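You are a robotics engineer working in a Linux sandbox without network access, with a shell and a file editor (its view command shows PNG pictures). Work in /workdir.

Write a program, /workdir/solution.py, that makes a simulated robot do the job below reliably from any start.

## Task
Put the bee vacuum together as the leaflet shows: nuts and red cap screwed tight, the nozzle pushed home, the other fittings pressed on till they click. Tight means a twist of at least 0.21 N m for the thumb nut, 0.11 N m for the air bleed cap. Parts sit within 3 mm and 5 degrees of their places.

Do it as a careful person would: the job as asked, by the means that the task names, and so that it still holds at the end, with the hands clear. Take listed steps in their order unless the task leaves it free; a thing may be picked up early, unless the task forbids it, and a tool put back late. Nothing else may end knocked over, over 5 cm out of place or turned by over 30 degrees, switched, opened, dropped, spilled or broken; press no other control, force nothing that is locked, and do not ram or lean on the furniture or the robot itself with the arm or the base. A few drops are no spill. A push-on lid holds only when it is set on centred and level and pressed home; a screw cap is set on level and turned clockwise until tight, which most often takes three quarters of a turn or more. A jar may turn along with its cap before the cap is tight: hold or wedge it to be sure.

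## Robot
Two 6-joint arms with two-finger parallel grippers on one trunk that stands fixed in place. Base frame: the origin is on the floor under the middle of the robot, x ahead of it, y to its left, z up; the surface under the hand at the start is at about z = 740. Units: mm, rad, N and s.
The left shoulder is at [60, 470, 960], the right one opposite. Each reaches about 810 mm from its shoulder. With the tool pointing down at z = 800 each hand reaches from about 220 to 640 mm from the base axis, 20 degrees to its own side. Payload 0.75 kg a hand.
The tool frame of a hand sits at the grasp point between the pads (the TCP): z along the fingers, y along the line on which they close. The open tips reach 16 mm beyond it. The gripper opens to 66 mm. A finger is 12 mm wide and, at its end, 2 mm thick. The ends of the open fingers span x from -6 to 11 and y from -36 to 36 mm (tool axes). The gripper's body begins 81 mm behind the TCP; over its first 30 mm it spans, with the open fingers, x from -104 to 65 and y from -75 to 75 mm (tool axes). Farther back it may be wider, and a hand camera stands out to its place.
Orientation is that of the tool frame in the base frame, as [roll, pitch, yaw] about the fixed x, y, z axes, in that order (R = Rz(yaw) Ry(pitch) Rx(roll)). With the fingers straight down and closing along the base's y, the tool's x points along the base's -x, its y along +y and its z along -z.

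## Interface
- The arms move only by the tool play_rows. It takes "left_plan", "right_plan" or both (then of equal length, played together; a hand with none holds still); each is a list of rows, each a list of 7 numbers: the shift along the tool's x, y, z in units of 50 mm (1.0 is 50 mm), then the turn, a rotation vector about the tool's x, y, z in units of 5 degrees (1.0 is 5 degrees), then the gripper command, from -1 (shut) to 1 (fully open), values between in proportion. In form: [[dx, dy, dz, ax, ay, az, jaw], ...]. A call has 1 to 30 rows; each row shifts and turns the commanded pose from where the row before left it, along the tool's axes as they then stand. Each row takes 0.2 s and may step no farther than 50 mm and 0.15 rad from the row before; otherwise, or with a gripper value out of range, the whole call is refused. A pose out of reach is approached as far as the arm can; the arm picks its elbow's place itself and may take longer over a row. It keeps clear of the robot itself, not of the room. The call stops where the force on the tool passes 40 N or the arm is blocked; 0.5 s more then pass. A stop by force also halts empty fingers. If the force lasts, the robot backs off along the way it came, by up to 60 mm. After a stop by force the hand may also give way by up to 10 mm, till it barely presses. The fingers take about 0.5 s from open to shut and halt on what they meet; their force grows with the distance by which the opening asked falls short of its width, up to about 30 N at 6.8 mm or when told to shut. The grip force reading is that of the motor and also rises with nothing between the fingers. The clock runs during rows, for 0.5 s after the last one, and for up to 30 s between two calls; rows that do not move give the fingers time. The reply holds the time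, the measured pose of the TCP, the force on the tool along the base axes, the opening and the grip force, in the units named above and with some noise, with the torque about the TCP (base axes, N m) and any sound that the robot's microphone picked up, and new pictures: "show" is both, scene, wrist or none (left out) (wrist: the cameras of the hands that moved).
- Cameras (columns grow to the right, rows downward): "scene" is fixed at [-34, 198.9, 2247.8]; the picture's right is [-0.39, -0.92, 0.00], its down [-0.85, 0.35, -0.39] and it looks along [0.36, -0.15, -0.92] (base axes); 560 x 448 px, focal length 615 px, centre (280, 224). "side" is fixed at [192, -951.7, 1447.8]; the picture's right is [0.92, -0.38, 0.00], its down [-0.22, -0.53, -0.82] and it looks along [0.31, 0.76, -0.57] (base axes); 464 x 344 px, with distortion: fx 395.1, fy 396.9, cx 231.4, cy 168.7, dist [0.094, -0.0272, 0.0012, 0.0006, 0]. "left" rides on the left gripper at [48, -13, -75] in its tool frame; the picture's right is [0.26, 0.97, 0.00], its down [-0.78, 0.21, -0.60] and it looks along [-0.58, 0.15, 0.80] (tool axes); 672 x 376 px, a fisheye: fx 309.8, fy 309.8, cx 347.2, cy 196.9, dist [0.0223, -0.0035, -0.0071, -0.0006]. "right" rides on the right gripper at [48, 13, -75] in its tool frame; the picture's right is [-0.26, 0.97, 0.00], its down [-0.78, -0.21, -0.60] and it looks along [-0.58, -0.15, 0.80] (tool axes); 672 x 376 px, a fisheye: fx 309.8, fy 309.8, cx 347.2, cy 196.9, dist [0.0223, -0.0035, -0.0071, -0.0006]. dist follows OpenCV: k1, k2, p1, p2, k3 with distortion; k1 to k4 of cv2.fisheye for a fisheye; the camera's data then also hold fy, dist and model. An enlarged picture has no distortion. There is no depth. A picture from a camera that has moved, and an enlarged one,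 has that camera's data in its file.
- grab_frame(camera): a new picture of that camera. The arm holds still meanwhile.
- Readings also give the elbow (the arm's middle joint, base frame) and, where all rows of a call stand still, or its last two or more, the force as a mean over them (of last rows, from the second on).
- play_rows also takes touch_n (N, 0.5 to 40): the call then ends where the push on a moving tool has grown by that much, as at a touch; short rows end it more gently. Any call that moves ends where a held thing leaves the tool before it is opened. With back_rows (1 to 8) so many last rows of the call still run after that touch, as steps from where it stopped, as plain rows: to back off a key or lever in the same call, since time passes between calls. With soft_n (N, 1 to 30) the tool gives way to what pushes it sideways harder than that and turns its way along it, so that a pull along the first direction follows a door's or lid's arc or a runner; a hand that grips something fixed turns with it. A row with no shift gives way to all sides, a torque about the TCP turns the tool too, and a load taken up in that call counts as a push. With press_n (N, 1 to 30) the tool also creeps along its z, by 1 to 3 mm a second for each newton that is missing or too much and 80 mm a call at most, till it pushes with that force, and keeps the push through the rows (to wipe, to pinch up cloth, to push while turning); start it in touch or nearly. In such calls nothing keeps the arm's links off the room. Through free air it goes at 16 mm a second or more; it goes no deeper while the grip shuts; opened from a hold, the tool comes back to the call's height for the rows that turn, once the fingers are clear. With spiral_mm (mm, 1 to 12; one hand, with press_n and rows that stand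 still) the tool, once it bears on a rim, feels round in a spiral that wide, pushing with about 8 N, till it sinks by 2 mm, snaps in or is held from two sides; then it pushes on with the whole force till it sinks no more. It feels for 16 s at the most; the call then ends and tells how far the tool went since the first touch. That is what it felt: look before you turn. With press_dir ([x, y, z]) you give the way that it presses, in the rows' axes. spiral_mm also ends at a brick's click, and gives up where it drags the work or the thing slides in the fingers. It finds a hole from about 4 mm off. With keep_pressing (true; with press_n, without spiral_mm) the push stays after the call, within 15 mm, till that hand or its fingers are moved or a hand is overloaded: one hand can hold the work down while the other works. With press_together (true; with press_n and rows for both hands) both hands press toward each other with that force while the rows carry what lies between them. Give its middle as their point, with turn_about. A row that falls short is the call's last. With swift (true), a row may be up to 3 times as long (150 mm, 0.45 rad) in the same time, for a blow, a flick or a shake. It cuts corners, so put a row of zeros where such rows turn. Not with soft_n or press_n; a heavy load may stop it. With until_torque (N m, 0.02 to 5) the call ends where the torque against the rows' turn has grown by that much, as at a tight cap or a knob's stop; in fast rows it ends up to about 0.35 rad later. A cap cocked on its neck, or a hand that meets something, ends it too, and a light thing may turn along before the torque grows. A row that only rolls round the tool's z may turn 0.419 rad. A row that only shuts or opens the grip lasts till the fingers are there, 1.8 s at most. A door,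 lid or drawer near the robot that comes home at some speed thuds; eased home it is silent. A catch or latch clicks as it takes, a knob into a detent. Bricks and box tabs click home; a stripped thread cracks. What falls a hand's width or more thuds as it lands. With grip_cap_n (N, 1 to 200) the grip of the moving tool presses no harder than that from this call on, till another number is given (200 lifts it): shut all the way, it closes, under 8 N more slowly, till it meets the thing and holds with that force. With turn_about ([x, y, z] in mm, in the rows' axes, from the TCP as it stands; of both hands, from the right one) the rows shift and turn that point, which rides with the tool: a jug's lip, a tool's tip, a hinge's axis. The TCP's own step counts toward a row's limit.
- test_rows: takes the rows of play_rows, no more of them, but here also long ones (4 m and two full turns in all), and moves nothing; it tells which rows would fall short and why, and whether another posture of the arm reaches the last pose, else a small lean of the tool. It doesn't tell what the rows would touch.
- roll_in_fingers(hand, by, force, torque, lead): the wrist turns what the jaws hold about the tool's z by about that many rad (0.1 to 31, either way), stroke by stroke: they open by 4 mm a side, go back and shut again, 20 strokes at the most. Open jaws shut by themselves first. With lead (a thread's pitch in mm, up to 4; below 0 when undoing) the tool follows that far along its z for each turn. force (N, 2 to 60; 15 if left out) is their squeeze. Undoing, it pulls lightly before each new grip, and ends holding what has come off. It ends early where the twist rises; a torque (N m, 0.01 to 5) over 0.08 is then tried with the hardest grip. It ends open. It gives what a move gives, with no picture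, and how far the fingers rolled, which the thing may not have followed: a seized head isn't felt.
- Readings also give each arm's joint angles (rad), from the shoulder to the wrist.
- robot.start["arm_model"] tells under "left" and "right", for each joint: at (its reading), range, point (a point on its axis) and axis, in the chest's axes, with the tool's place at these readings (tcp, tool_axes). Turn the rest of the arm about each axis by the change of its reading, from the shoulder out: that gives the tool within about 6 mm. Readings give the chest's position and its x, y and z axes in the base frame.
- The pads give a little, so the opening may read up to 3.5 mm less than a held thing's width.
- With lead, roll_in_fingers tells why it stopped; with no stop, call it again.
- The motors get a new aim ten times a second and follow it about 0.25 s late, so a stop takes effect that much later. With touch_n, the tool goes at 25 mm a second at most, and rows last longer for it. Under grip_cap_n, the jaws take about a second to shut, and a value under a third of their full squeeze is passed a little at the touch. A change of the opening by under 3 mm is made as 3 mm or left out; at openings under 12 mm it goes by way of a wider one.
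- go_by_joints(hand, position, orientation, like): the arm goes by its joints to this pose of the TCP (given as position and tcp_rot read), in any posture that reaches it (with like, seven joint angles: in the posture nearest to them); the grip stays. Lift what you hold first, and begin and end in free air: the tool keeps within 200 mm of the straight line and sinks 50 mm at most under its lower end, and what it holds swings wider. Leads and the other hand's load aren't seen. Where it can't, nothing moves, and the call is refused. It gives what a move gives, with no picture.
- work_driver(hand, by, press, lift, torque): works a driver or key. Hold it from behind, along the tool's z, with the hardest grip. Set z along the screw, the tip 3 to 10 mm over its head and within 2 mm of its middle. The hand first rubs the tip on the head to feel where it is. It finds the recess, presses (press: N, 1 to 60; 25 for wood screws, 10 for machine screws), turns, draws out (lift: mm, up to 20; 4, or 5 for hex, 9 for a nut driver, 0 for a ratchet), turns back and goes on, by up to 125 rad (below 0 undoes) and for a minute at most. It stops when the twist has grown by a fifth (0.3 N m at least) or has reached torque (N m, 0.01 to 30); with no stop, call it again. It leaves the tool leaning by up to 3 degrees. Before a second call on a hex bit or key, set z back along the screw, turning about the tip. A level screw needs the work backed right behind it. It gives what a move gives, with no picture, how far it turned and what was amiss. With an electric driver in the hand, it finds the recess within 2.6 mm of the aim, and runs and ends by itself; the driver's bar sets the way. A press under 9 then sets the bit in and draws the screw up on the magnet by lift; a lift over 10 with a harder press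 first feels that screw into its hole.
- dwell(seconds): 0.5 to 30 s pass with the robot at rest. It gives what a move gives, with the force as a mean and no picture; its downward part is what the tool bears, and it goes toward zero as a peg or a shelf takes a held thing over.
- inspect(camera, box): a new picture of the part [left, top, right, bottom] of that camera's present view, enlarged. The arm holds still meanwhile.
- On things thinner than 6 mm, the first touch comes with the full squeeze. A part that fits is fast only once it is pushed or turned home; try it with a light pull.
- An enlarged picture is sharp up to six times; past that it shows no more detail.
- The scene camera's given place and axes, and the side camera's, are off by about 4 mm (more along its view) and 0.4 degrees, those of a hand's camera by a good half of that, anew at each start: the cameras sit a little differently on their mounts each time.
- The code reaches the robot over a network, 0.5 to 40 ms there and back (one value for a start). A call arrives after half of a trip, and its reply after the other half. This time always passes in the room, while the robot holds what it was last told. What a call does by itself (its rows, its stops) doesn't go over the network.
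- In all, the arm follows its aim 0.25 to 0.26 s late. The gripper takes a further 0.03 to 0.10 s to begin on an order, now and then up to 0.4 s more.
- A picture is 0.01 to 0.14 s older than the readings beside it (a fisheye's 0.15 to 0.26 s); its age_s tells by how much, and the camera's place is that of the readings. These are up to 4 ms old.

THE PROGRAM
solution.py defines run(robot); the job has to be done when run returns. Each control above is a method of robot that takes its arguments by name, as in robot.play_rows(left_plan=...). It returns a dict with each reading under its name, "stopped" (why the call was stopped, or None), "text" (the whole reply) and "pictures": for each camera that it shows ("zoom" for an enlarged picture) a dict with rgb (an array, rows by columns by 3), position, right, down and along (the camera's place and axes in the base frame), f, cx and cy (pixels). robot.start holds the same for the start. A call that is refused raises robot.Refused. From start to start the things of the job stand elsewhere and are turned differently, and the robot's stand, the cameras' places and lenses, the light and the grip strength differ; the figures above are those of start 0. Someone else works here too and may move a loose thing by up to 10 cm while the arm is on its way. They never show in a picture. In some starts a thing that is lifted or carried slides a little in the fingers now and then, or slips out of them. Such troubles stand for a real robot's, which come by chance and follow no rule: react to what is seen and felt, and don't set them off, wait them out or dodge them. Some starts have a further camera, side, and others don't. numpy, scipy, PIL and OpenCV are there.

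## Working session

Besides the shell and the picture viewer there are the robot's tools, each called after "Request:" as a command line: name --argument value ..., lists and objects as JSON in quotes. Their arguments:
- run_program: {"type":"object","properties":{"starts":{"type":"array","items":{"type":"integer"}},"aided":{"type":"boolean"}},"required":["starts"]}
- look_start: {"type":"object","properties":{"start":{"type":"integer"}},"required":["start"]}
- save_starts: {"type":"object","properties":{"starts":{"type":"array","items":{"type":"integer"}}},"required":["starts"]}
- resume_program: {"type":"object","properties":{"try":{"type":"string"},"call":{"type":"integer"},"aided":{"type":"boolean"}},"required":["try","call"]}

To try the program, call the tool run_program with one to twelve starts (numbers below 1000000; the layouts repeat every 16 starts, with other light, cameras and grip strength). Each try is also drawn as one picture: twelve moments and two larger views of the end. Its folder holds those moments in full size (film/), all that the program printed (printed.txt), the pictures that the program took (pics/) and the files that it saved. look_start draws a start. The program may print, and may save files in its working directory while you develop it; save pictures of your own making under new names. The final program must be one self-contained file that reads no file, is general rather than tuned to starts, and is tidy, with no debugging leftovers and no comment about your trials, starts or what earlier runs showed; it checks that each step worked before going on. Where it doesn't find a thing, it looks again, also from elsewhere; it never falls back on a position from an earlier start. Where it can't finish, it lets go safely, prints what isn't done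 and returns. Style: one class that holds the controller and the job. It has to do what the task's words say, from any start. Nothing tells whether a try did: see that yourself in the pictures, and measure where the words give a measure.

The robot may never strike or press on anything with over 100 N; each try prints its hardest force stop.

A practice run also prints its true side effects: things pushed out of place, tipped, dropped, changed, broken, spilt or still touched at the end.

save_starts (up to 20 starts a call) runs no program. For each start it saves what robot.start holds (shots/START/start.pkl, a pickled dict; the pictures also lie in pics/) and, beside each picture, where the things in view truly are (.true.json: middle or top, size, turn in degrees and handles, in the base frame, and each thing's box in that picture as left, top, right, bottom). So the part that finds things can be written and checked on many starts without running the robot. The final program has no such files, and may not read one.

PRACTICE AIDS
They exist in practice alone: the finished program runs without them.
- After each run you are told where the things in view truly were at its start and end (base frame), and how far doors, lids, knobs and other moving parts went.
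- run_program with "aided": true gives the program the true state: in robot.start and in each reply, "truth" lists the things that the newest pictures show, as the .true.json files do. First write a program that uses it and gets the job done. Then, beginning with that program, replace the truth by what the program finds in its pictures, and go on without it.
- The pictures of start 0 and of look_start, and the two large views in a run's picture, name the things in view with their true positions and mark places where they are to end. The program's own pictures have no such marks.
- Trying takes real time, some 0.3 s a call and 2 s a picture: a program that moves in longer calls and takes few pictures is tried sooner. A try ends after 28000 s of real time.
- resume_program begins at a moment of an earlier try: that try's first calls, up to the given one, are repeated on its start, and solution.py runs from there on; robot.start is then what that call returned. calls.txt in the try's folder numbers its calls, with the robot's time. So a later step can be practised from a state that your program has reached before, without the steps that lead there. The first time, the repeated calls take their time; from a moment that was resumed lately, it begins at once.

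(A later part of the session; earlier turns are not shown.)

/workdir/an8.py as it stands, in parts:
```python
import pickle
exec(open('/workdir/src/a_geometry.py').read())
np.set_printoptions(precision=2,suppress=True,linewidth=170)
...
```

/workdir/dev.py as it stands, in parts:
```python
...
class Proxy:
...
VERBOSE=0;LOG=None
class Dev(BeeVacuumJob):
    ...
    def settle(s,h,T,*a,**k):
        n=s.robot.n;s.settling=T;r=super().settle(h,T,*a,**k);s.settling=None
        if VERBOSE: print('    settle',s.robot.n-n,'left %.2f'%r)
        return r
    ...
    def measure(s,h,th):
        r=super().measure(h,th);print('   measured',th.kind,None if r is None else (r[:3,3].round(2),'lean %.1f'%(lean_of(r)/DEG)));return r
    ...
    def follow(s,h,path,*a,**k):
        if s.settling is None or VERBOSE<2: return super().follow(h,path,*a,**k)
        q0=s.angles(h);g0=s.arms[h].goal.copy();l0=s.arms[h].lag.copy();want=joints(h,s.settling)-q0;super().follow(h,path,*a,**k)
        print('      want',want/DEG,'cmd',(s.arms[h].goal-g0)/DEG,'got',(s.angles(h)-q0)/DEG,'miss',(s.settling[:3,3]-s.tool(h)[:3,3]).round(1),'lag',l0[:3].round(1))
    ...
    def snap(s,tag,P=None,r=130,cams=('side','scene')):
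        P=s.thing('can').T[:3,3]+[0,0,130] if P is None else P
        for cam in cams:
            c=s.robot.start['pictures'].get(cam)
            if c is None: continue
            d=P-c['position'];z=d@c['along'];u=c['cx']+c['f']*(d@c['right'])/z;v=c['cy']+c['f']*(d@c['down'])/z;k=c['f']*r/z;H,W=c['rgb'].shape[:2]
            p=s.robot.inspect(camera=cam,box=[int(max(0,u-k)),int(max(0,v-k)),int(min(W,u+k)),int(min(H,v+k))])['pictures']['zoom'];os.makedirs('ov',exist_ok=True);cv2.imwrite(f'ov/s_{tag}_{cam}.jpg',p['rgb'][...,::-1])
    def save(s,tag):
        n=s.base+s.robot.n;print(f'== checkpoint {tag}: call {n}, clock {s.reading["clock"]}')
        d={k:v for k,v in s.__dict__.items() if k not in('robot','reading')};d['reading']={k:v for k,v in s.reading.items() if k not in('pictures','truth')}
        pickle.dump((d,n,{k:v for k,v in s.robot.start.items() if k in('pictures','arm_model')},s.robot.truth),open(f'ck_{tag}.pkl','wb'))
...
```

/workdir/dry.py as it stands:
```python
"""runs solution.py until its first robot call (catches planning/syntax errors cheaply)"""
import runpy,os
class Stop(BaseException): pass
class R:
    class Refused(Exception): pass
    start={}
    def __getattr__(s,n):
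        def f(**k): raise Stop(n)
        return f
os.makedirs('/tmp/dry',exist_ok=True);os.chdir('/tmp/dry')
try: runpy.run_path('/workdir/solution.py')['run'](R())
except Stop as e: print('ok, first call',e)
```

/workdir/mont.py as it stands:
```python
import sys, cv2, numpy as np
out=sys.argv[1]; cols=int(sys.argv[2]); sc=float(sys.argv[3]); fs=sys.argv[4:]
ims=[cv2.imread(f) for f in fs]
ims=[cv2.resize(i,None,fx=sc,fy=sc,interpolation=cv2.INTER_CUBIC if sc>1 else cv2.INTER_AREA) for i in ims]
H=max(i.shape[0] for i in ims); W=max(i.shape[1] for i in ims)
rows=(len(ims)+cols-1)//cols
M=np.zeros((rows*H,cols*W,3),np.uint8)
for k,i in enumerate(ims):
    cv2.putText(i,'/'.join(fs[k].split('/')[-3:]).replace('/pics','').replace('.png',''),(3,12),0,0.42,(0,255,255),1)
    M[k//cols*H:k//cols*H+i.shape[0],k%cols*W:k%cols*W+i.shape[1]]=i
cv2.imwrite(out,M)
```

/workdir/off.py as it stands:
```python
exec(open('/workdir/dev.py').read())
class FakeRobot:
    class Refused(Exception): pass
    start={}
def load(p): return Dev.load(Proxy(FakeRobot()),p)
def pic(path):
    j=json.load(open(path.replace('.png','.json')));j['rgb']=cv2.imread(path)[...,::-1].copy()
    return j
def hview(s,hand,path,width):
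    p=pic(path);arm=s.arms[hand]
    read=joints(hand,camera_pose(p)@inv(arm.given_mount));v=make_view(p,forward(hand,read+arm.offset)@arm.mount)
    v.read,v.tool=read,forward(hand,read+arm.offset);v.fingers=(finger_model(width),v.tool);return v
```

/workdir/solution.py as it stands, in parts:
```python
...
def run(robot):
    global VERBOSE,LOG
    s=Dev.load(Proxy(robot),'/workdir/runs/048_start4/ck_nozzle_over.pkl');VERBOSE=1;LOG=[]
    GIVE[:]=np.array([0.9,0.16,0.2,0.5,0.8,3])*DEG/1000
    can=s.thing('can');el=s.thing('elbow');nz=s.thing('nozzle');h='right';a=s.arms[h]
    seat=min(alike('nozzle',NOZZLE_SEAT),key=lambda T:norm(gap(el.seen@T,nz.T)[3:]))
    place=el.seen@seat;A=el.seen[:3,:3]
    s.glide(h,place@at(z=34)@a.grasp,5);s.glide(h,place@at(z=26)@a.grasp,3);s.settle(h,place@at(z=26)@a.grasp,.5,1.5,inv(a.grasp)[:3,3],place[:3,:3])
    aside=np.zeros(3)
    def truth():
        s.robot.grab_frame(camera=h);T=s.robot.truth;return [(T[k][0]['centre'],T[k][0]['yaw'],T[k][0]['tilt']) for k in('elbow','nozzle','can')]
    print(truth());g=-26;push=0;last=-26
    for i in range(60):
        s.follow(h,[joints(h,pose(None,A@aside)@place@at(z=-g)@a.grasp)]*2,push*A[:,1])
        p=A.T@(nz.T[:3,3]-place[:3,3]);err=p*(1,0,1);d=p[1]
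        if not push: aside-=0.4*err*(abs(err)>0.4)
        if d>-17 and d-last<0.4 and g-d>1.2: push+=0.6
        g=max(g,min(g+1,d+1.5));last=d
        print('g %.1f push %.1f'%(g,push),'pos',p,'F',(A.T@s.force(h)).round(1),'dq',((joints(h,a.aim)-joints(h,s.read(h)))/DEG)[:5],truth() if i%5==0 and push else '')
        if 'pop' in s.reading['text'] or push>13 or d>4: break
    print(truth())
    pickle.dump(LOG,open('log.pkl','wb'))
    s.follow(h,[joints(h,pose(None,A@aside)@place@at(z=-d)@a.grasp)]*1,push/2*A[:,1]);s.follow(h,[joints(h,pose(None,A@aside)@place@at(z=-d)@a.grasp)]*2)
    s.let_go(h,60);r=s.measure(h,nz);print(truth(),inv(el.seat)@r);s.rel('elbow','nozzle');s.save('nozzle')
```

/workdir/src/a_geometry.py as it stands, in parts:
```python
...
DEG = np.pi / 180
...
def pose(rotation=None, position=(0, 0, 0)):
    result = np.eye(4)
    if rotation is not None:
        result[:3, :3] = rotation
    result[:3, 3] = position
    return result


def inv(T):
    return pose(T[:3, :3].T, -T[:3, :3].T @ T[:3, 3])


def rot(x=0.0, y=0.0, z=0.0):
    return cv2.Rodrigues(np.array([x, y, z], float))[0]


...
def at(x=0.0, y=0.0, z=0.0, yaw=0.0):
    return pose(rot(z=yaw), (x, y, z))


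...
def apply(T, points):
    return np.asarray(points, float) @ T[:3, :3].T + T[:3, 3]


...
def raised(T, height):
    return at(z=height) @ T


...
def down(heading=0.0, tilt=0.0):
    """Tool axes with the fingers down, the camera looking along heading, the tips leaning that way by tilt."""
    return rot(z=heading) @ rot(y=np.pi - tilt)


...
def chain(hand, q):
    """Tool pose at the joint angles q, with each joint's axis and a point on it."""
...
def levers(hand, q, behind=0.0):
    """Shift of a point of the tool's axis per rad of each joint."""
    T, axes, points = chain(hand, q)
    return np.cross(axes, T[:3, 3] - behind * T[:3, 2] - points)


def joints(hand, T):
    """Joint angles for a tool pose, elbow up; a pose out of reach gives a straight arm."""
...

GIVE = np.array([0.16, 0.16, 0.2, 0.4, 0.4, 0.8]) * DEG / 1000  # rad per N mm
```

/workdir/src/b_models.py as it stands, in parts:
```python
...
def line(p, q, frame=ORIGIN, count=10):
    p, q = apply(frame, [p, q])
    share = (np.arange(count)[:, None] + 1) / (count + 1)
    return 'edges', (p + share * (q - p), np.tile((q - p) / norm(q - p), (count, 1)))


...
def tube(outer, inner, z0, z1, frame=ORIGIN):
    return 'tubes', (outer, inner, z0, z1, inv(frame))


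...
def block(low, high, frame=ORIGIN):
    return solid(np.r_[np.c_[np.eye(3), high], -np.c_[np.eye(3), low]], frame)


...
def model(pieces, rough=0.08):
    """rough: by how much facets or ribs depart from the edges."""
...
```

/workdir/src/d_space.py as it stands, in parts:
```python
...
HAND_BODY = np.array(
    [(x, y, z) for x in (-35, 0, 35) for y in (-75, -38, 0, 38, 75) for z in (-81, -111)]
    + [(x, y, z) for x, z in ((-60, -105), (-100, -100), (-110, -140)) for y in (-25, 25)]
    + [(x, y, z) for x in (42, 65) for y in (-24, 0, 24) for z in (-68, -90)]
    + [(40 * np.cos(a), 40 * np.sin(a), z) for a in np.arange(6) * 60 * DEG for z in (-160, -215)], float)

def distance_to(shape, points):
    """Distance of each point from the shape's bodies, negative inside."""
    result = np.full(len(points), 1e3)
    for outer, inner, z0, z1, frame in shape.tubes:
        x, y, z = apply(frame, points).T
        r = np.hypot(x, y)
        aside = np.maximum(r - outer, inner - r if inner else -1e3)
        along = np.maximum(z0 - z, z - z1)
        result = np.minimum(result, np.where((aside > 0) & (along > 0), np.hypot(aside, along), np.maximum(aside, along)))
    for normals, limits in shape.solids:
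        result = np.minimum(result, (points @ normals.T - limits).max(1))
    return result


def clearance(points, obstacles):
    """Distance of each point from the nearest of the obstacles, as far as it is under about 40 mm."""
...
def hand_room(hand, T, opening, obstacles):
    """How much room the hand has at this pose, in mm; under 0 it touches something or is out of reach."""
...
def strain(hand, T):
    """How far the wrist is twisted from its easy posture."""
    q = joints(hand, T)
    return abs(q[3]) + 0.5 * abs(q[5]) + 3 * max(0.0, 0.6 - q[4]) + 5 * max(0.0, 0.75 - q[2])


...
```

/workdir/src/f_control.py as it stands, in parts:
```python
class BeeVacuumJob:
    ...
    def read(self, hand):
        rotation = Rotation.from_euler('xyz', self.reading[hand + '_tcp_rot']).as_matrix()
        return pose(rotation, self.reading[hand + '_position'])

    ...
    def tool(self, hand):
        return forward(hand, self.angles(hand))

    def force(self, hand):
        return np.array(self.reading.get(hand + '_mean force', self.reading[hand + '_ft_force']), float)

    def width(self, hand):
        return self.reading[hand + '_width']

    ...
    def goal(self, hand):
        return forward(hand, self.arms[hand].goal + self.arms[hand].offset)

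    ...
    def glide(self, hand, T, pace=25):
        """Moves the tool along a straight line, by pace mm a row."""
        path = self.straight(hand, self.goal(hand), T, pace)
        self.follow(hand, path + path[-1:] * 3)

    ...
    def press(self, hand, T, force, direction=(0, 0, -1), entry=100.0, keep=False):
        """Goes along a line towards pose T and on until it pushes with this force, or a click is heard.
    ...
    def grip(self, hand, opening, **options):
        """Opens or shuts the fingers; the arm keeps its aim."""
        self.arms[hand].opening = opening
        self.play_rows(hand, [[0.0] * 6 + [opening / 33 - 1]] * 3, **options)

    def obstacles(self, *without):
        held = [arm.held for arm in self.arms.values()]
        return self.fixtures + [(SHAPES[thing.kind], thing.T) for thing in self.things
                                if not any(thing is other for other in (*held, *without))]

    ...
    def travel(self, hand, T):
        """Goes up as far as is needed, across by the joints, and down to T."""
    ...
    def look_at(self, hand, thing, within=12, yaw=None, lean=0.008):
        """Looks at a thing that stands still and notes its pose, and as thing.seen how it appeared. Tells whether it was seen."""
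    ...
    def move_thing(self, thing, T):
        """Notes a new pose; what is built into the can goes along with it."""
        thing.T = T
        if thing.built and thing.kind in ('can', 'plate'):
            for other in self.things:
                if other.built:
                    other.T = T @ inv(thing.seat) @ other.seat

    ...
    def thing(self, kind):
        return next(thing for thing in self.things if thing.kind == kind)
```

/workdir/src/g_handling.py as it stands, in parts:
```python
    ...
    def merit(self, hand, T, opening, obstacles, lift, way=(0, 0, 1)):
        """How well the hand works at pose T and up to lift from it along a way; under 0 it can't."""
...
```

```bash
cd /workdir; sed -i 's/range(60)/range(90)/; s/d>4: break/d>38: break/' solution.py; python dry.py
```

```text
ok, first call play_rows
```

Request:
resume_program --try "048_start4" --call 1051 --aided true

```text
start 4: the program ran to its end; ended at 1654 s after 62 calls; force stops 0; side effects: none; picture: runs/052_start4/film.png
truly, at the start (base frame, mm): vacuum can middle [392.0, -127.0, 808.0], turned -173.0 degrees; mesh catch cage middle [659.0, 71.0, 790.0], turned -175.0 degrees; seal ring middle [392.0, 157.0, 744.0], turned -83.0 degrees; vacuum top plate middle [388.0, -362.0, 753.0], turned -87.0 degrees; fan filter middle [411.0, 303.0, 749.0], turned 109.0 degrees; suction nozzle middle [450.0, -534.0, 765.0], turned -90.0 degrees; catch cage top middle [570.0, 236.0, 751.0], turned -72.0 degrees; thumb nut middle [527.0, 50.0, 748.0], turned 92.0 degrees; thumb nut middle [456.0, 396.0, 748.0], turned -51.0 degrees; thumb nut middle [268.0, 64.0, 748.0], turned -101.0 degrees; air bleed cap middle [554.0, 350.0, 748.0], turned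 -16.0 degrees; fan motor middle [684.0, -578.0, 777.0], turned 127.0 degrees; exhaust muffler middle [356.0, -574.0, 753.0], turned -10.0 degrees; battery pack middle [583.0, -134.0, 765.0], turned -6.0 degrees; inlet elbow middle [524.0, -667.0, 761.0], turned 33.0 degrees
truly, at the end (base frame, mm): vacuum can middle [395.0, 82.0, 808.0], turned 21.0 degrees; seal ring middle [401.0, 69.0, 859.0], turned 97.0 degrees; vacuum top plate middle [395.0, 83.0, 876.0], turned 20.0 degrees; suction nozzle middle [432.0, -20.0, 922.0], turned 18.0 degrees; thumb nut middle [365.0, 161.0, 877.0], turned 171.0 degrees; thumb nut middle [325.0, 6.0, 877.0], turned -80.0 degrees; thumb nut middle [497.0, 70.0, 877.0], turned 156.0 degrees; air bleed cap middle [420.0, 17.0, 877.0], turned 114.0 degrees; fan motor middle [350.0, 77.0, 907.0], turned -161.0 degrees; exhaust muffler middle [350.0, 77.0, 947.0], turned -84.0 degrees; battery pack middle [438.0, 106.0, 895.0], turned -161.0 degrees; inlet elbow middle [409.0, 44.0, 903.0], turned 20.0 degrees
1.2 pos [ 1.22 -6.04  0.2 ] F [-2.8 -4.3 -1.7] dq [ 0.97 -1.35  0.86  0.11 -0.9 ] 
g -4.3 push 1.2 pos [ 1.22 -5.31  0.2 ] F [-2.8 -4.1 -0.7] dq [ 1.01 -1.3   0.78  0.08 -0.84] 
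g -3.3 push 1.2 pos [ 1.02 -4.38  0.29] F [-3.3 -4.1 -2.8] dq [ 1.   -1.25  0.7   0.07 -0.82] [([410.0, 43.0, 903.0], 20.0, 0), ([436.0, -28.0, 924.0], 20.0, 90), ([395.0, 81.0, 808.0], 21.0, 0)]
g -2.3 push 1.2 pos [ 0.89 -3.26  0.37] F [-2.1 -3.9 -2.1] dq [ 0.99 -1.25  0.71  0.07 -0.84] 
g -1.3 push 1.2 pos [ 0.9  -2.   -0.04] F [-2.2 -4.3 -0.7] dq [ 0.97 -1.3   0.73  0.06 -0.8 ] 
g -0.3 push 1.2 pos [0.98 0.42 0.14] F [-2.7 -3.4 -2.3] dq [ 0.87 -1.56  1.23  0.04 -1.05] 
g 0.7 push 1.2 pos [0.86 0.68 0.14] F [-0.2 -3.  -0.7] dq [ 0.93 -1.41  0.96  0.04 -0.92] 
g 1.7 push 1.2 pos [0.83 1.76 0.32] F [-2.8 -4.3 -1.4] dq [ 0.92 -1.42  1.02  0.03 -0.97] [([410.0, 43.0, 903.0], 20.0, 0), ([433.0, -22.0, 924.0], 20.0, 90), ([395.0, 81.0, 808.0], 21.0, 0)]
g 2.7 push 1.2 pos [0.86 1.98 0.31] F [-3.4 -3.6 -1.5] dq [ 0.98 -1.31  0.82  0.04 -0.9 ] 
g 3.7 push 1.2 pos [0.88 3.34 0.  ] F [-2.6 -3.5 -1.5] dq [ 0.96 -1.38  0.89  0.02 -0.88] 
g 4.7 push 1.2 pos [0.89 4.3  0.29] F [-3.2 -4.6 -1.2] dq [ 0.98 -1.43  1.06 -0.02 -1.04] 
g 5.7 push 1.2 pos [0.92 4.28 0.19] F [-3.5 -5.2 -1.8] dq [ 1.05 -1.45  1.11  0.01 -1.24] 
g 5.9 push 1.8 pos [1.27 4.36 0.15] F [-3.3 -4.8 -1.1] dq [ 1.13 -1.42  1.04  0.04 -1.23] [([410.0, 43.0, 903.0], 20.0, 0), ([433.0, -20.0, 924.0], 20.0, 90), ([395.0, 81.0, 808.0], 21.0, 0)]
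g 5.9 push 2.4 pos [1.55 4.44 0.32] F [-4.  -5.8  0. ] dq [ 1.35 -1.54  1.28  0.28 -1.5 ] 
g 5.9 push 3.0 pos [1.64 4.43 0.45] F [-4.8 -5.5 -0.9] dq [ 1.61 -1.37  0.94  0.41 -1.26] 
  [53 play_rows] heard: pop
g 6.9 push 3.0 pos [0.62 5.46 0.  ] F [-0.4 -6.4  1.4] dq [ 1.72 -1.49  1.01  0.56 -1.44] 
[([409.0, 44.0, 904.0], 20.0, 1), ([432.0, -19.0, 925.0], 20.0, 89), ([395.0, 82.0, 808.0], 21.0, 0)]
  [57 play_rows] heard: snap
    fit ov000 plate 0.81 n61 [400.1  72.2 863.8] lean 0.1
    fit ov001 nozzle 1.00 n48 [418.5  26.4 922.9] lean 94.2
   measured nozzle (array([  0.83, -49.35, 182.09]), 'lean 94.2')
[([409.0, 44.0, 903.0], 20.0, 0), ([432.0, -20.0, 922.0], 18.0, 94), ([395.0, 82.0, 808.0], 21.0, 0)] [[ -0.27  -0.96  -0.03   0.9 ]
 [ -0.06   0.05  -1.   -49.35]
 [  0.96  -0.26  -0.07  53.09]
 [  0.     0.     0.     1.  ]]
   TRUE on can elbow [ -0.1   1.5 128.5] tilt 0 yaw -1
   TRUE on can nozzle [  40.  -111.1  182. ] tilt 94 yaw -21
== checkpoint nozzle: call 1113, clock 1653.0
```

```bash
cd /workdir; cut -c1-230 runs/052_start4/printed.txt | sed -n '34,60p'
```

```text
g 2.7 push 1.2 pos [0.86 1.98 0.31] F [-3.4 -3.6 -1.5] dq [ 0.98 -1.31  0.82  0.04 -0.9 ] 
g 3.7 push 1.2 pos [0.88 3.34 0.  ] F [-2.6 -3.5 -1.5] dq [ 0.96 -1.38  0.89  0.02 -0.88] 
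g 4.7 push 1.2 pos [0.89 4.3  0.29] F [-3.2 -4.6 -1.2] dq [ 0.98 -1.43  1.06 -0.02 -1.04] 
g 5.7 push 1.2 pos [0.92 4.28 0.19] F [-3.5 -5.2 -1.8] dq [ 1.05 -1.45  1.11  0.01 -1.24] 
g 5.9 push 1.8 pos [1.27 4.36 0.15] F [-3.3 -4.8 -1.1] dq [ 1.13 -1.42  1.04  0.04 -1.23] [([410.0, 43.0, 903.0], 20.0, 0), ([433.0, -20.0, 924.0], 20.0, 90), ([395.0, 81.0, 808.0], 21.0, 0)]
g 5.9 push 2.4 pos [1.55 4.44 0.32] F [-4.  -5.8  0. ] dq [ 1.35 -1.54  1.28  0.28 -1.5 ] 
g 5.9 push 3.0 pos [1.64 4.43 0.45] F [-4.8 -5.5 -0.9] dq [ 1.61 -1.37  0.94  0.41 -1.26] 
  [53 play_rows] heard: pop
g 6.9 push 3.0 pos [0.62 5.46 0.  ] F [-0.4 -6.4  1.4] dq [ 1.72 -1.49  1.01  0.56 -1.44] 
[([409.0, 44.0, 904.0], 20.0, 1), ([432.0, -19.0, 925.0], 20.0, 89), ([395.0, 82.0, 808.0], 21.0, 0)]
  [57 play_rows] heard: snap
    fit ov000 plate 0.81 n61 [400.1  72.2 863.8] lean 0.1
    fit ov001 nozzle 1.00 n48 [418.5  26.4 922.9] lean 94.2
   measured nozzle (array([  0.83, -49.35, 182.09]), 'lean 94.2')
[([409.0, 44.0, 903.0], 20.0, 0), ([432.0, -20.0, 922.0], 18.0, 94), ([395.0, 82.0, 808.0], 21.0, 0)] [[ -0.27  -0.96  -0.03   0.9 ]
 [ -0.06   0.05  -1.   -49.35]
 [  0.96  -0.26  -0.07  53.09]
 [  0.     0.     0.     1.  ]]
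   TRUE on can elbow [ -0.1   1.5 128.5] tilt 0 yaw -1
   TRUE on can nozzle [  40.  -111.1  182. ] tilt 94 yaw -21
== checkpoint nozzle: call 1113, clock 1653.0
```

```bash
cd /workdir; cat > /tmp/reg.py <<'EOF'
exec(open('/workdir/off.py').read())
L=pickle.load(open('/workdir/runs/051_start4/log.pkl','rb'))+pickle.load(open('/workdir/runs/052_start4/log.pkl','rb'))
D=[];Tq=[]
for h,aim,q,F,M in L:
    T,ax,pt=chain(h,q);tau=levers(h,q)@F/1000+ax@M
    D.append((aim-q)/DEG);Tq.append(tau)
D=np.array(D);Tq=np.array(Tq)
for j in range(6):
    A=np.c_[D[:,j],np.ones(len(D))];c=np.linalg.lstsq(A,Tq[:,j],rcond=None)[0];print(j,'Nm/deg %.2f'%c[0],'deg/Nm %.2f'%(1/c[0]),'off %.2f'%c[1],'res %.2f'%np.std(A@c-Tq[:,j]),'range',D[:,j].min(),D[:,j].max())
EOF
python /tmp/reg.py
```

```text
0 Nm/deg -1.21 deg/Nm -0.83 off -0.01 res 0.29 range -0.24621038738119622 1.7207198204215364
1 Nm/deg 0.48 deg/Nm 2.08 off 1.09 res 0.62 range -2.5558281644880956 -0.6432697176087743
2 Nm/deg -0.41 deg/Nm -2.45 off 1.22 res 0.74 range -0.39540300217365876 1.3583668928683883
3 Nm/deg -1.03 deg/Nm -0.97 off -0.10 res 0.13 range -0.19674794753047137 0.5643456221070055
4 Nm/deg -0.47 deg/Nm -2.12 off 0.32 res 0.45 range -1.5008766181396562 0.0964181840644784
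5 Nm/deg -0.06 deg/Nm -17.73 off 0.02 res 0.03 range -0.3702724685891458 0.5720343578815708
```

```bash
cd /workdir; python - <<'EOF'
s=open('src/a_geometry.py').read()
s=s.replace("GIVE = np.array([0.16, 0.16, 0.2, 0.4, 0.4, 0.8])","GIVE = np.array([0.83, 0.16, 0.2, 0.6, 0.9, 3.0])")
open('src/a_geometry.py','w').write(s)
s=open('src/d_space.py').read()
s=s.replace("""

def distance_to(""","""HAND = model([block((-35, -75, -111), (35, 75, -81)), block((-110, -25, -140), (0, 25, -100)), block((0, -24, -90), (65, 24, -68)),
              block((-28, -45, -81), (25, 45, -30)), block((-17, -30, -30), (17, 30, 16)), tube(40, 0, -215, -111),
              line((-110, -75, -215), (65, 75, 16), count=40)])


def distance_to(""",1)
open('src/d_space.py','w').write(s)
EOF
cat > /tmp/br.py <<'EOF'
exec(open('/workdir/off.py').read())
s=load('/workdir/runs/052_start4/ck_nozzle.pkl');el=s.thing('elbow');nz=s.thing('nozzle')
def braces():
    for tilt in (0,12,24,36):
        for roll in (0,12,24):
            for turn in (0,-25,25,180,155,205):
                R=rot(y=roll*DEG)@rot(x=-tilt*DEG)@down(-np.pi/2+turn*DEG)
                yield (tilt,roll,turn),pose(R,(27*np.sin(roll*DEG)*.45,-5,65))@inv(at(3.5,0,16))
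for yaw in (0,20,35,50,65):
  can=s.thing('can');s.move_thing(can,at(*can.T[:3,3],yaw*DEG));obs=s.obstacles(el,nz)
  out=[]
  for tilt in (20,30,40,50):
    Tr=el.T@pose(down(np.pi/2,tilt*DEG),(0,-50-52,55))@inv(PINCH);mr=s.merit('right',Tr,46,obs,20)
    best=[]
    for k,B in braces():
        Tl=el.T@B;r1=hand_room('left',Tl,14,obs);r2=min(clearance(apply(Tl,HAND_BODY),[(HAND,Tr)]).min(),clearance(apply(Tr,HAND_BODY),[(HAND,Tl)]).min())
        best.append((round(min(r1,r2-10),1),k,round(r1),round(r2),round(strain('left',Tl),1)))
    print(yaw,'right tilt',tilt,'merit %.1f'%mr,sorted(best)[::-1][:3])
EOF
python /tmp/br.py
```

```text
0 right tilt 20 merit 19.7 [(np.float64(23.4), (36, 24, 180), 39, 33, np.float64(1.8)), (np.float64(22.5), (36, 24, 205), 40, 33, np.float64(2.0)), (np.float64(22.0), (36, 12, 155), 33, 32, np.float64(1.5))]
0 right tilt 30 merit 17.6 [(np.float64(30.0), (36, 24, 205), 40, 40, np.float64(2.0)), (np.float64(30.0), (36, 24, 180), 39, 40, np.float64(1.8)), (np.float64(30.0), (36, 24, 155), 40, 40, np.float64(1.6))]
0 right tilt 40 merit 15.2 [(np.float64(30.0), (36, 24, 205), 40, 40, np.float64(2.0)), (np.float64(30.0), (36, 24, 180), 39, 40, np.float64(1.8)), (np.float64(30.0), (36, 24, 155), 40, 40, np.float64(1.6))]
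0 right tilt 50 merit 12.7 [(np.float64(30.0), (36, 24, 205), 40, 40, np.float64(2.0)), (np.float64(30.0), (36, 24, 180), 39, 40, np.float64(1.8)), (np.float64(30.0), (36, 24, 155), 40, 40, np.float64(1.6))]
20 right tilt 20 merit 17.9 [(np.float64(23.4), (36, 24, 180), 39, 33, np.float64(1.9)), (np.float64(22.5), (36, 24, 205), 40, 33, np.float64(2.2)), (np.float64(22.0), (36, 12, 155), 33, 32, np.float64(1.6))]
20 right tilt 30 merit 16.2 [(np.float64(30.0), (36, 24, 205), 40, 40, np.float64(2.2)), (np.float64(30.0), (36, 24, 180), 39, 40, np.float64(1.9)), (np.float64(30.0), (36, 24, 155), 40, 40, np.float64(1.7))]
20 right tilt 40 merit 14.6 [(np.float64(30.0), (36, 24, 205), 40, 40, np.float64(2.2)), (np.float64(30.0), (36, 24, 180), 39, 40, np.float64(1.9)), (np.float64(30.0), (36, 24, 155), 40, 40, np.float64(1.7))]
20 right tilt 50 merit 13.1 [(np.float64(30.0), (36, 24, 205), 40, 40, np.float64(2.2)), (np.float64(30.0), (36, 24, 180), 39, 40, np.float64(1.9)), (np.float64(30.0), (36, 24, 155), 40, 40, np.float64(1.7))]
35 right tilt 20 merit -100.0 [(np.float64(23.4), (36, 24, 180), 39, 33, np.float64(2.0)), (np.float64(22.5), (36, 24, 205), 40, 33, np.float64(2.3)), (np.float64(22.0), (36, 12, 155), 33, 32, np.float64(1.6))]
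35 right tilt 30 merit -100.0 [(np.float64(30.0), (36, 24, 205), 40, 40, np.float64(2.3)), (np.float64(30.0), (36, 24, 180), 39, 40, np.float64(2.0)), (np.float64(30.0), (36, 24, 155), 40, 40, np.float64(1.8))]
35 right tilt 40 merit -100.0 [(np.float64(30.0), (36, 24, 205), 40, 40, np.float64(2.3)), (np.float64(30.0), (36, 24, 180), 39, 40, np.float64(2.0)), (np.float64(30.0), (36, 24, 155), 40, 40, np.float64(1.8))]
35 right tilt 50 merit -100.0 [(np.float64(30.0), (36, 24, 205), 40, 40, np.float64(2.3)), (np.float64(30.0), (36, 24, 180), 39, 40, np.float64(2.0)), (np.float64(30.0), (36, 24, 155), 40, 40, np.float64(1.8))]
50 right tilt 20 merit -100.0 [(np.float64(23.4), (36, 24, 180), 39, 33, np.float64(2.4)), (np.float64(22.0), (36, 12, 155), 33, 32, np.float64(2.0)), (np.float64(19.5), (36, 24, 155), 40, 30, np.float64(2.2))]
50 right tilt 30 merit -100.0 [(np.float64(30.0), (36, 24, 180), 39, 40, np.float64(2.4)), (np.float64(30.0), (36, 24, 155), 40, 40, np.float64(2.2)), (np.float64(30.0), (36, 24, 25), 40, 40, np.float64(1.0))]
50 right tilt 40 merit -100.0 [(np.float64(30.0), (36, 24, 180), 39, 40, np.float64(2.4)), (np.float64(30.0), (36, 24, 155), 40, 40, np.float64(2.2)), (np.float64(30.0), (36, 24, 25), 40, 40, np.float64(1.0))]
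50 right tilt 50 merit -100.0 [(np.float64(30.0), (36, 24, 180), 39, 40, np.float64(2.4)), (np.float64(30.0), (36, 24, 155), 40, 40, np.float64(2.2)), (np.float64(30.0), (36, 24, 25), 40, 40, np.float64(1.0))]
65 right tilt 20 merit -100.0 [(np.float64(23.4), (36, 24, 180), 35, 33, np.float64(2.5)), (np.float64(22.5), (36, 24, 205), 36, 33, np.float64(2.3)), (np.float64(22.0), (36, 12, 155), 33, 32, np.float64(2.1))]
65 right tilt 30 merit -100.0 [(np.float64(30.0), (36, 24, 205), 36, 40, np.float64(2.3)), (np.float64(30.0), (36, 24, 180), 35, 40, np.float64(2.5)), (np.float64(30.0), (36, 24, 25), 39, 40, np.float64(1.4))]
65 right tilt 40 merit -100.0 [(np.float64(30.0), (36, 24, 205), 36, 40, np.float64(2.3)), (np.float64(30.0), (36, 24, 180), 35, 40, np.float64(2.5)), (np.float64(30.0), (36, 24, 25), 39, 40, np.float64(1.4))]
65 right tilt 50 merit -100.0 [(np.float64(30.0), (36, 24, 205), 36, 40, np.float64(2.3)), (np.float64(30.0), (36, 24, 180), 35, 40, np.float64(2.5)), (np.float64(30.0), (36, 24, 25), 39, 40, np.float64(1.4))]
```

```bash
cd /workdir; cat > solution.py <<'EOF'
exec(open('/workdir/dev.py').read())
def braces():
    for tilt in (12,24,36):
        for roll in (0,12,24):
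            for turn in (0,-25,25,180,155,205):
                R=rot(y=roll*DEG)@rot(x=-tilt*DEG)@down(-np.pi/2+turn*DEG)
                yield (tilt,roll,turn),pose(R,(12*np.sin(roll*DEG),-5,65))@inv(at(3.5,0,16))
def run(robot):
    global VERBOSE
    s=Dev.load(Proxy(robot),'/workdir/runs/052_start4/ck_nozzle.pkl');VERBOSE=1
    can=s.thing('can');el=s.thing('elbow');nz=s.thing('nozzle');obs=s.obstacles(el,nz)
    def truth():
        s.robot.grab_frame(camera='right');T=s.robot.truth;return [(T[k][0]['centre'],T[k][0]['yaw'],T[k][0]['tilt']) for k in('elbow','nozzle','can')]
    Tr=el.T@pose(down(np.pi/2,30*DEG),(0,-50-52,55))@inv(PINCH);best=[]
    for k,B in braces():
        Tl=el.T@B;r1=hand_room('left',Tl,14,obs);r2=min(clearance(apply(Tl,HAND_BODY),[(HAND,Tr)]).min(),clearance(apply(Tr,HAND_BODY),[(HAND,Tl)]).min())
        best.append((min(r1,r2-10,22)*np.exp(-.5*strain('left',Tl)),k,r1,r2,B))
    best.sort(key=lambda b:-b[0]);print([b[:4] for b in best[:3]]);B=best[0][4]
    s.arms['right'].opening=46;s.glide('right',raised(s.goal('right'),25));s.glide('right',Tr@at(z=-45))
    print(s.look_at('right',el,6));A=el.seen[:3,:3];Tr=el.seen@pose(down(np.pi/2,30*DEG),(0,-50-52,53))@inv(PINCH)
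    s.settle('right',Tr@at(z=-45),1.5,2.5);s.glide('right',Tr,12);s.settle('right',Tr,.9,.9);s.grip('right',0);print(s.width('right'),truth())
    Tr=raised(Tr,2);s.glide('right',Tr,3);print(truth())
    h='left';s.arms[h].opening=14;s.travel(h,el.T@B@at(z=-70));print(s.look_at(h,el,8));s.glide(h,el.seen@B@at(z=-12));print(s.look_at(h,el,4));Tl=el.seen@B
    s.settle(h,Tl@at(z=-8),.7,2);s.snap('a');s.save('brace')
    n=A@np.array([0,-.17,-.98]);short=s.press(h,Tl,18,n,keep=True);print('short',short,truth())
    Tl=pose(None,-short*n+2*n)@Tl;Tl0=s.tool(h);Tr0=s.tool('right')
    for F in range(2,27,2):
        s.follow(h,[joints(h,Tl)]*2,A@np.array([0,-3-.6*F,-20]))
        s.follow('right',[joints('right',pose(None,A[:,1]*2)@Tr)]*3,F*A[:,1])
        print(F,'R',A.T@(s.tool('right')-Tr0)[:3,3],(A.T@s.force('right')).round(1),'L',A.T@(s.tool(h)-Tl0)[:3,3],(A.T@s.force(h)).round(1),truth())
        if (A.T@(s.tool('right')-Tr0)[:3,3])[1]>10: break
    s.snap('b')
    for F in (F*.75,F*.5,F*.25,0):
        s.follow('right',[joints('right',pose(None,A[:,1]*2)@Tr)]*2,F*A[:,1]);s.follow(h,[joints(h,Tl)]*2,A@np.array([0,-3-.6*F,-20]))
    s.grip('right',46);print(truth());s.follow(h,[joints(h,Tl)]*2);s.glide(h,Tl@at(z=-60));s.glide('right',Tr@at(z=-50));r=s.measure('right',nz);print(truth(),inv(el.seat)@r);s.save('pushed')
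EOF
python dry.py
```

```text
[(np.float64(14.560023518862904), (24, 12, 25), np.float64(40.0), np.float64(28.86466642840469)), (np.float64(14.265501457358326), (36, 12, 25), np.float64(28.66122327717229), np.float64(35.63792823155387)), (np.float64(13.538166852189011), (24, 24, 25), np.float64(40.0), np.float64(29.40346917754289))]
ok, first call play_rows
```

Request:
resume_program --try "052_start4" --call 1113 --aided true

```text
start 4: the program crashed; ended at 1706 s after 58 calls; force stops 0; side effects: bv pipe is still touched; bv nozzle is still touched; picture: runs/053_start4/film.png
truly, at the start (base frame, mm): vacuum can middle [392.0, -127.0, 808.0], turned -173.0 degrees; mesh catch cage middle [659.0, 71.0, 790.0], turned -175.0 degrees; seal ring middle [392.0, 157.0, 744.0], turned -83.0 degrees; vacuum top plate middle [388.0, -362.0, 753.0], turned -87.0 degrees; fan filter middle [411.0, 303.0, 749.0], turned 109.0 degrees; suction nozzle middle [450.0, -534.0, 765.0], turned -90.0 degrees; catch cage top middle [570.0, 236.0, 751.0], turned -72.0 degrees; thumb nut middle [527.0, 50.0, 748.0], turned 92.0 degrees; thumb nut middle [456.0, 396.0, 748.0], turned -51.0 degrees; thumb nut middle [268.0, 64.0, 748.0], turned -101.0 degrees; air bleed cap middle [554.0, 350.0, 748.0], turned -16.0 degrees; fan motor middle [684.0, -578.0, 777.0], turned 127.0 degrees; exhaust muffler middle [356.0, -574.0, 753.0], turned -10.0 degrees; battery pack middle [583.0, -134.0, 765.0], turned -6.0 degrees; inlet elbow middle [524.0, -667.0, 761.0], turned 33.0 degrees
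truly, at the end (base frame, mm): vacuum can middle [395.0, 81.0, 808.0], turned 20.0 degrees; seal ring middle [401.0, 69.0, 859.0], turned 96.0 degrees; vacuum top plate middle [395.0, 82.0, 876.0], turned 20.0 degrees; suction nozzle middle [430.0, -21.0, 923.0], turned 18.0 degrees; thumb nut middle [365.0, 161.0, 877.0], turned 171.0 degrees; thumb nut middle [325.0, 6.0, 877.0], turned -80.0 degrees; thumb nut middle [497.0, 70.0, 877.0], turned 156.0 degrees; air bleed cap middle [420.0, 16.0, 877.0], turned 114.0 degrees; fan motor middle [350.0, 77.0, 907.0], turned -161.0 degrees; exhaust muffler middle [350.0, 77.0, 947.0], turned -85.0 degrees; battery pack middle [439.0, 106.0, 895.0], turned -161.0 degrees; inlet elbow middle [409.0, 43.0, 903.0], turned 18.0 degrees
ess d 4.1 push 16 felt 17.1 side [ 0.6 -1.2] [2. 0.]
     press d 4.2 push 18 felt 20.7 side [ 0.7 -1.2] [1. 3.]
short -4.234462812811762 [([409.0, 43.0, 903.0], 18.0, 0), ([429.0, -21.0, 923.0], 17.0, 92), ([395.0, 81.0, 808.0], 20.0, 0)]
2 R [ 0.28  0.32 -0.25] [-7.7 -7.  -0.8] L [-0.04  0.13  0.09] [ 0.7  2.8 21. ] [([409.0, 43.0, 903.0], 18.0, 0), ([429.0, -21.0, 923.0], 17.0, 91), ([395.0, 81.0, 808.0], 20.0, 0)]
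4 R [ 0.64  0.21 -0.34] [-6.7 -8.3 -0.4] L [ 0.12  0.07 -0.11] [ 1.5  5.9 24.9] [([409.0, 43.0, 903.0], 18.0, 0), ([429.0, -21.0, 923.0], 17.0, 91), ([395.0, 81.0, 808.0], 20.0, 0)]
6 R [ 0.77  0.27 -0.34] [ -6.1 -10.4   0.6] L [ 0.16  0.16 -0.01] [ 1.4  6.4 24.1] [([409.0, 43.0, 903.0], 18.0, 0), ([429.0, -21.0, 923.0], 17.0, 91), ([395.0, 81.0, 808.0], 20.0, 0)]
8 R [ 1.18  0.22 -0.54] [ -3.2 -10.1   2.1] L [ 0.16  0.16 -0.01] [-0.1  7.8 23.4] [([409.0, 43.0, 903.0], 18.0, 0), ([430.0, -21.0, 923.0], 17.0, 91), ([395.0, 81.0, 808.0], 20.0, 0)]
10 R [ 1.34  0.37 -0.64] [ -1.3 -12.7   3.8] L [ 0.19  0.25 -0.  ] [ 0.9  9.2 24.2] [([409.0, 43.0, 903.0], 18.0, 0), ([430.0, -21.0, 922.0], 17.0, 92), ([395.0, 81.0, 808.0], 20.0, 0)]
12 R [ 1.53  0.3  -0.64] [ -3.9 -16.1  -0.1] L [ 0.25  0.12 -0.08] [-0.2 12.2 25.7] [([409.0, 43.0, 903.0], 18.0, 0), ([430.0, -21.0, 922.0], 17.0, 92), ([395.0, 81.0, 808.0], 20.0, 0)]
14 R [ 1.61  0.27 -0.56] [ -3.2 -16.1   0.3] L [0.23 0.12 0.03] [-0.1 14.1 24.4] [([409.0, 43.0, 903.0], 18.0, 0), ([430.0, -20.0, 922.0], 17.0, 92), ([395.0, 81.0, 808.0], 20.0, 0)]
16 R [ 1.61  0.27 -0.46] [ -4.6 -20.8  -2. ] L [0.09 0.16 0.09] [-1.8 17.3 24.2] [([409.0, 43.0, 903.0], 18.0, 0), ([430.0, -20.0, 923.0], 17.0, 92), ([395.0, 81.0, 808.0], 20.0, 0)]
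  [58 play_rows] stops so far: 1 | stopped in row 3 (right hand): the arm was blocked; the commanded pose is now the measured one
Traceback (most recent call last):
  File "solution.py", line 29, in run
    s.follow('right',[joints('right',pose(None,A[:,1]*2)@Tr)]*3,F*A[:,1])
    ~~~~~~~~^^^^^^^^^^^^^^^^^^^^^^^^^^^^^^^^^^^^^^^^^^^^^^^^^^^^^^^^^^^^^
  File "<string>", line 93, in follow
  File "/workdir/job.py", line 739, in follow
RuntimeError: the right arm was stopped: stopped in row 3 (right hand): the arm was blocked; the commanded pose is now the measured one
```

```bash
cd /workdir; cut -c1-260 runs/053_start4/printed.txt | head -40
```

```text
[(np.float64(14.560023518862904), (24, 12, 25), np.float64(40.0), np.float64(28.86466642840469)), (np.float64(14.265501457358326), (36, 12, 25), np.float64(28.66122327717229), np.float64(35.63792823155387)), (np.float64(13.538166852189011), (24, 24, 25), np.fl
    fit ov000 elbow 0.98 n48 [399.2  77.6 868.8] lean 0.4
True
    settle 1 left 1.04
    settle 0 left 0.33
32.2 [([409.0, 43.0, 903.0], 20.0, 0), ([430.0, -21.0, 923.0], 16.0, 92), ([395.0, 81.0, 808.0], 20.0, 0)]
  [8 play_rows] heard: pop
[([409.0, 43.0, 903.0], 18.0, 0), ([429.0, -22.0, 923.0], 16.0, 92), ([395.0, 81.0, 808.0], 20.0, 0)]
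    fit ov001 elbow 0.96 n94 [402.9  74.9 868.8] lean 0.2
True
    fit ov002 elbow 0.92 n86 [403.   74.8 869.2] lean 0.4
True
  [20 play_rows] heard: snap
    settle 7 left 0.77
== checkpoint brace: call 1135, clock 1679.1
     press d -4.7 push 0 felt 0.6 side [0.3 2.8] [-1.  1.]
     press d -1.5 push 0 felt -0.1 side [0.1 1.2] [-3.  2.]
     press d 1.2 push 0 felt 0.4 side [ 0.1 -1.5] [0. 0.]
     press d 3.3 push 0 felt 1.9 side [ 0.  -1.2] [ 1. -1.]
     press d 3.7 push 0 felt 6.4 side [ 0.3 -1.3] [0. 1.]
     press d 4.1 push 8 felt 12.4 side [ 0.6 -1.3] [-1.  2.]
     press d 4.1 push 12 felt 14.0 side [ 0.5 -1.3] [-0.  2.]
     press d 4.1 push 16 felt 17.1 side [ 0.6 -1.2] [2. 0.]
     press d 4.2 push 18 felt 20.7 side [ 0.7 -1.2] [1. 3.]
short -4.234462812811762 [([409.0, 43.0, 903.0], 18.0, 0), ([429.0, -21.0, 923.0], 17.0, 92), ([395.0, 81.0, 808.0], 20.0, 0)]
2 R [ 0.28  0.32 -0.25] [-7.7 -7.  -0.8] L [-0.04  0.13  0.09] [ 0.7  2.8 21. ] [([409.0, 43.0, 903.0], 18.0, 0), ([429.0, -21.0, 923.0], 17.0, 91), ([395.0, 81.0, 808.0], 20.0, 0)]
4 R [ 0.64  0.21 -0.34] [-6.7 -8.3 -0.4] L [ 0.12  0.07 -0.11] [ 1.5  5.9 24.9] [([409.0, 43.0, 903.0], 18.0, 0), ([429.0, -21.0, 923.0], 17.0, 91), ([395.0, 81.0, 808.0], 20.0, 0)]
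6 R [ 0.77  0.27 -0.34] [ -6.1 -10.4   0.6] L [ 0.16  0.16 -0.01] [ 1.4  6.4 24.1] [([409.0, 43.0, 903.0], 18.0, 0), ([429.0, -21.0, 923.0], 17.0, 91), ([395.0, 81.0, 808.0], 20.0, 0)]
8 R [ 1.18  0.22 -0.54] [ -3.2 -10.1   2.1] L [ 0.16  0.16 -0.01] [-0.1  7.8 23.4] [([409.0, 43.0, 903.0], 18.0, 0), ([430.0, -21.0, 923.0], 17.0, 91), ([395.0, 81.0, 808.0], 20.0, 0)]
10 R [ 1.34  0.37 -0.64] [ -1.3 -12.7   3.8] L [ 0.19  0.25 -0.  ] [ 0.9  9.2 24.2] [([409.0, 43.0, 903.0], 18.0, 0), ([430.0, -21.0, 922.0], 17.0, 92), ([395.0, 81.0, 808.0], 20.0, 0)]
12 R [ 1.53  0.3  -0.64] [ -3.9 -16.1  -0.1] L [ 0.25  0.12 -0.08] [-0.2 12.2 25.7] [([409.0, 43.0, 903.0], 18.0, 0), ([430.0, -21.0, 922.0], 17.0, 92), ([395.0, 81.0, 808.0], 20.0, 0)]
14 R [ 1.61  0.27 -0.56] [ -3.2 -16.1   0.3] L [0.23 0.12 0.03] [-0.1 14.1 24.4] [([409.0, 43.0, 903.0], 18.0, 0), ([430.0, -20.0, 922.0], 17.0, 92), ([395.0, 81.0, 808.0], 20.0, 0)]
16 R [ 1.61  0.27 -0.46] [ -4.6 -20.8  -2. ] L [0.09 0.16 0.09] [-1.8 17.3 24.2] [([409.0, 43.0, 903.0], 18.0, 0), ([430.0, -20.0, 923.0], 17.0, 92), ([395.0, 81.0, 808.0], 20.0, 0)]
  [58 play_rows] stops so far: 1 | stopped in row 3 (right hand): the arm was blocked; the commanded pose is now the measured one
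Traceback (most recent call last):
  File "solution.py", line 29, in run
```

```bash
cd /workdir
python mont.py v/m.png 6 0.45 runs/003_start0/pics/*zoom.png; ls runs/003_start0/pics/*.png | wc -l; python mont.py v/a.png 4 0.6 runs/002_start0/pics/*zoom.png
```

```text
9
```

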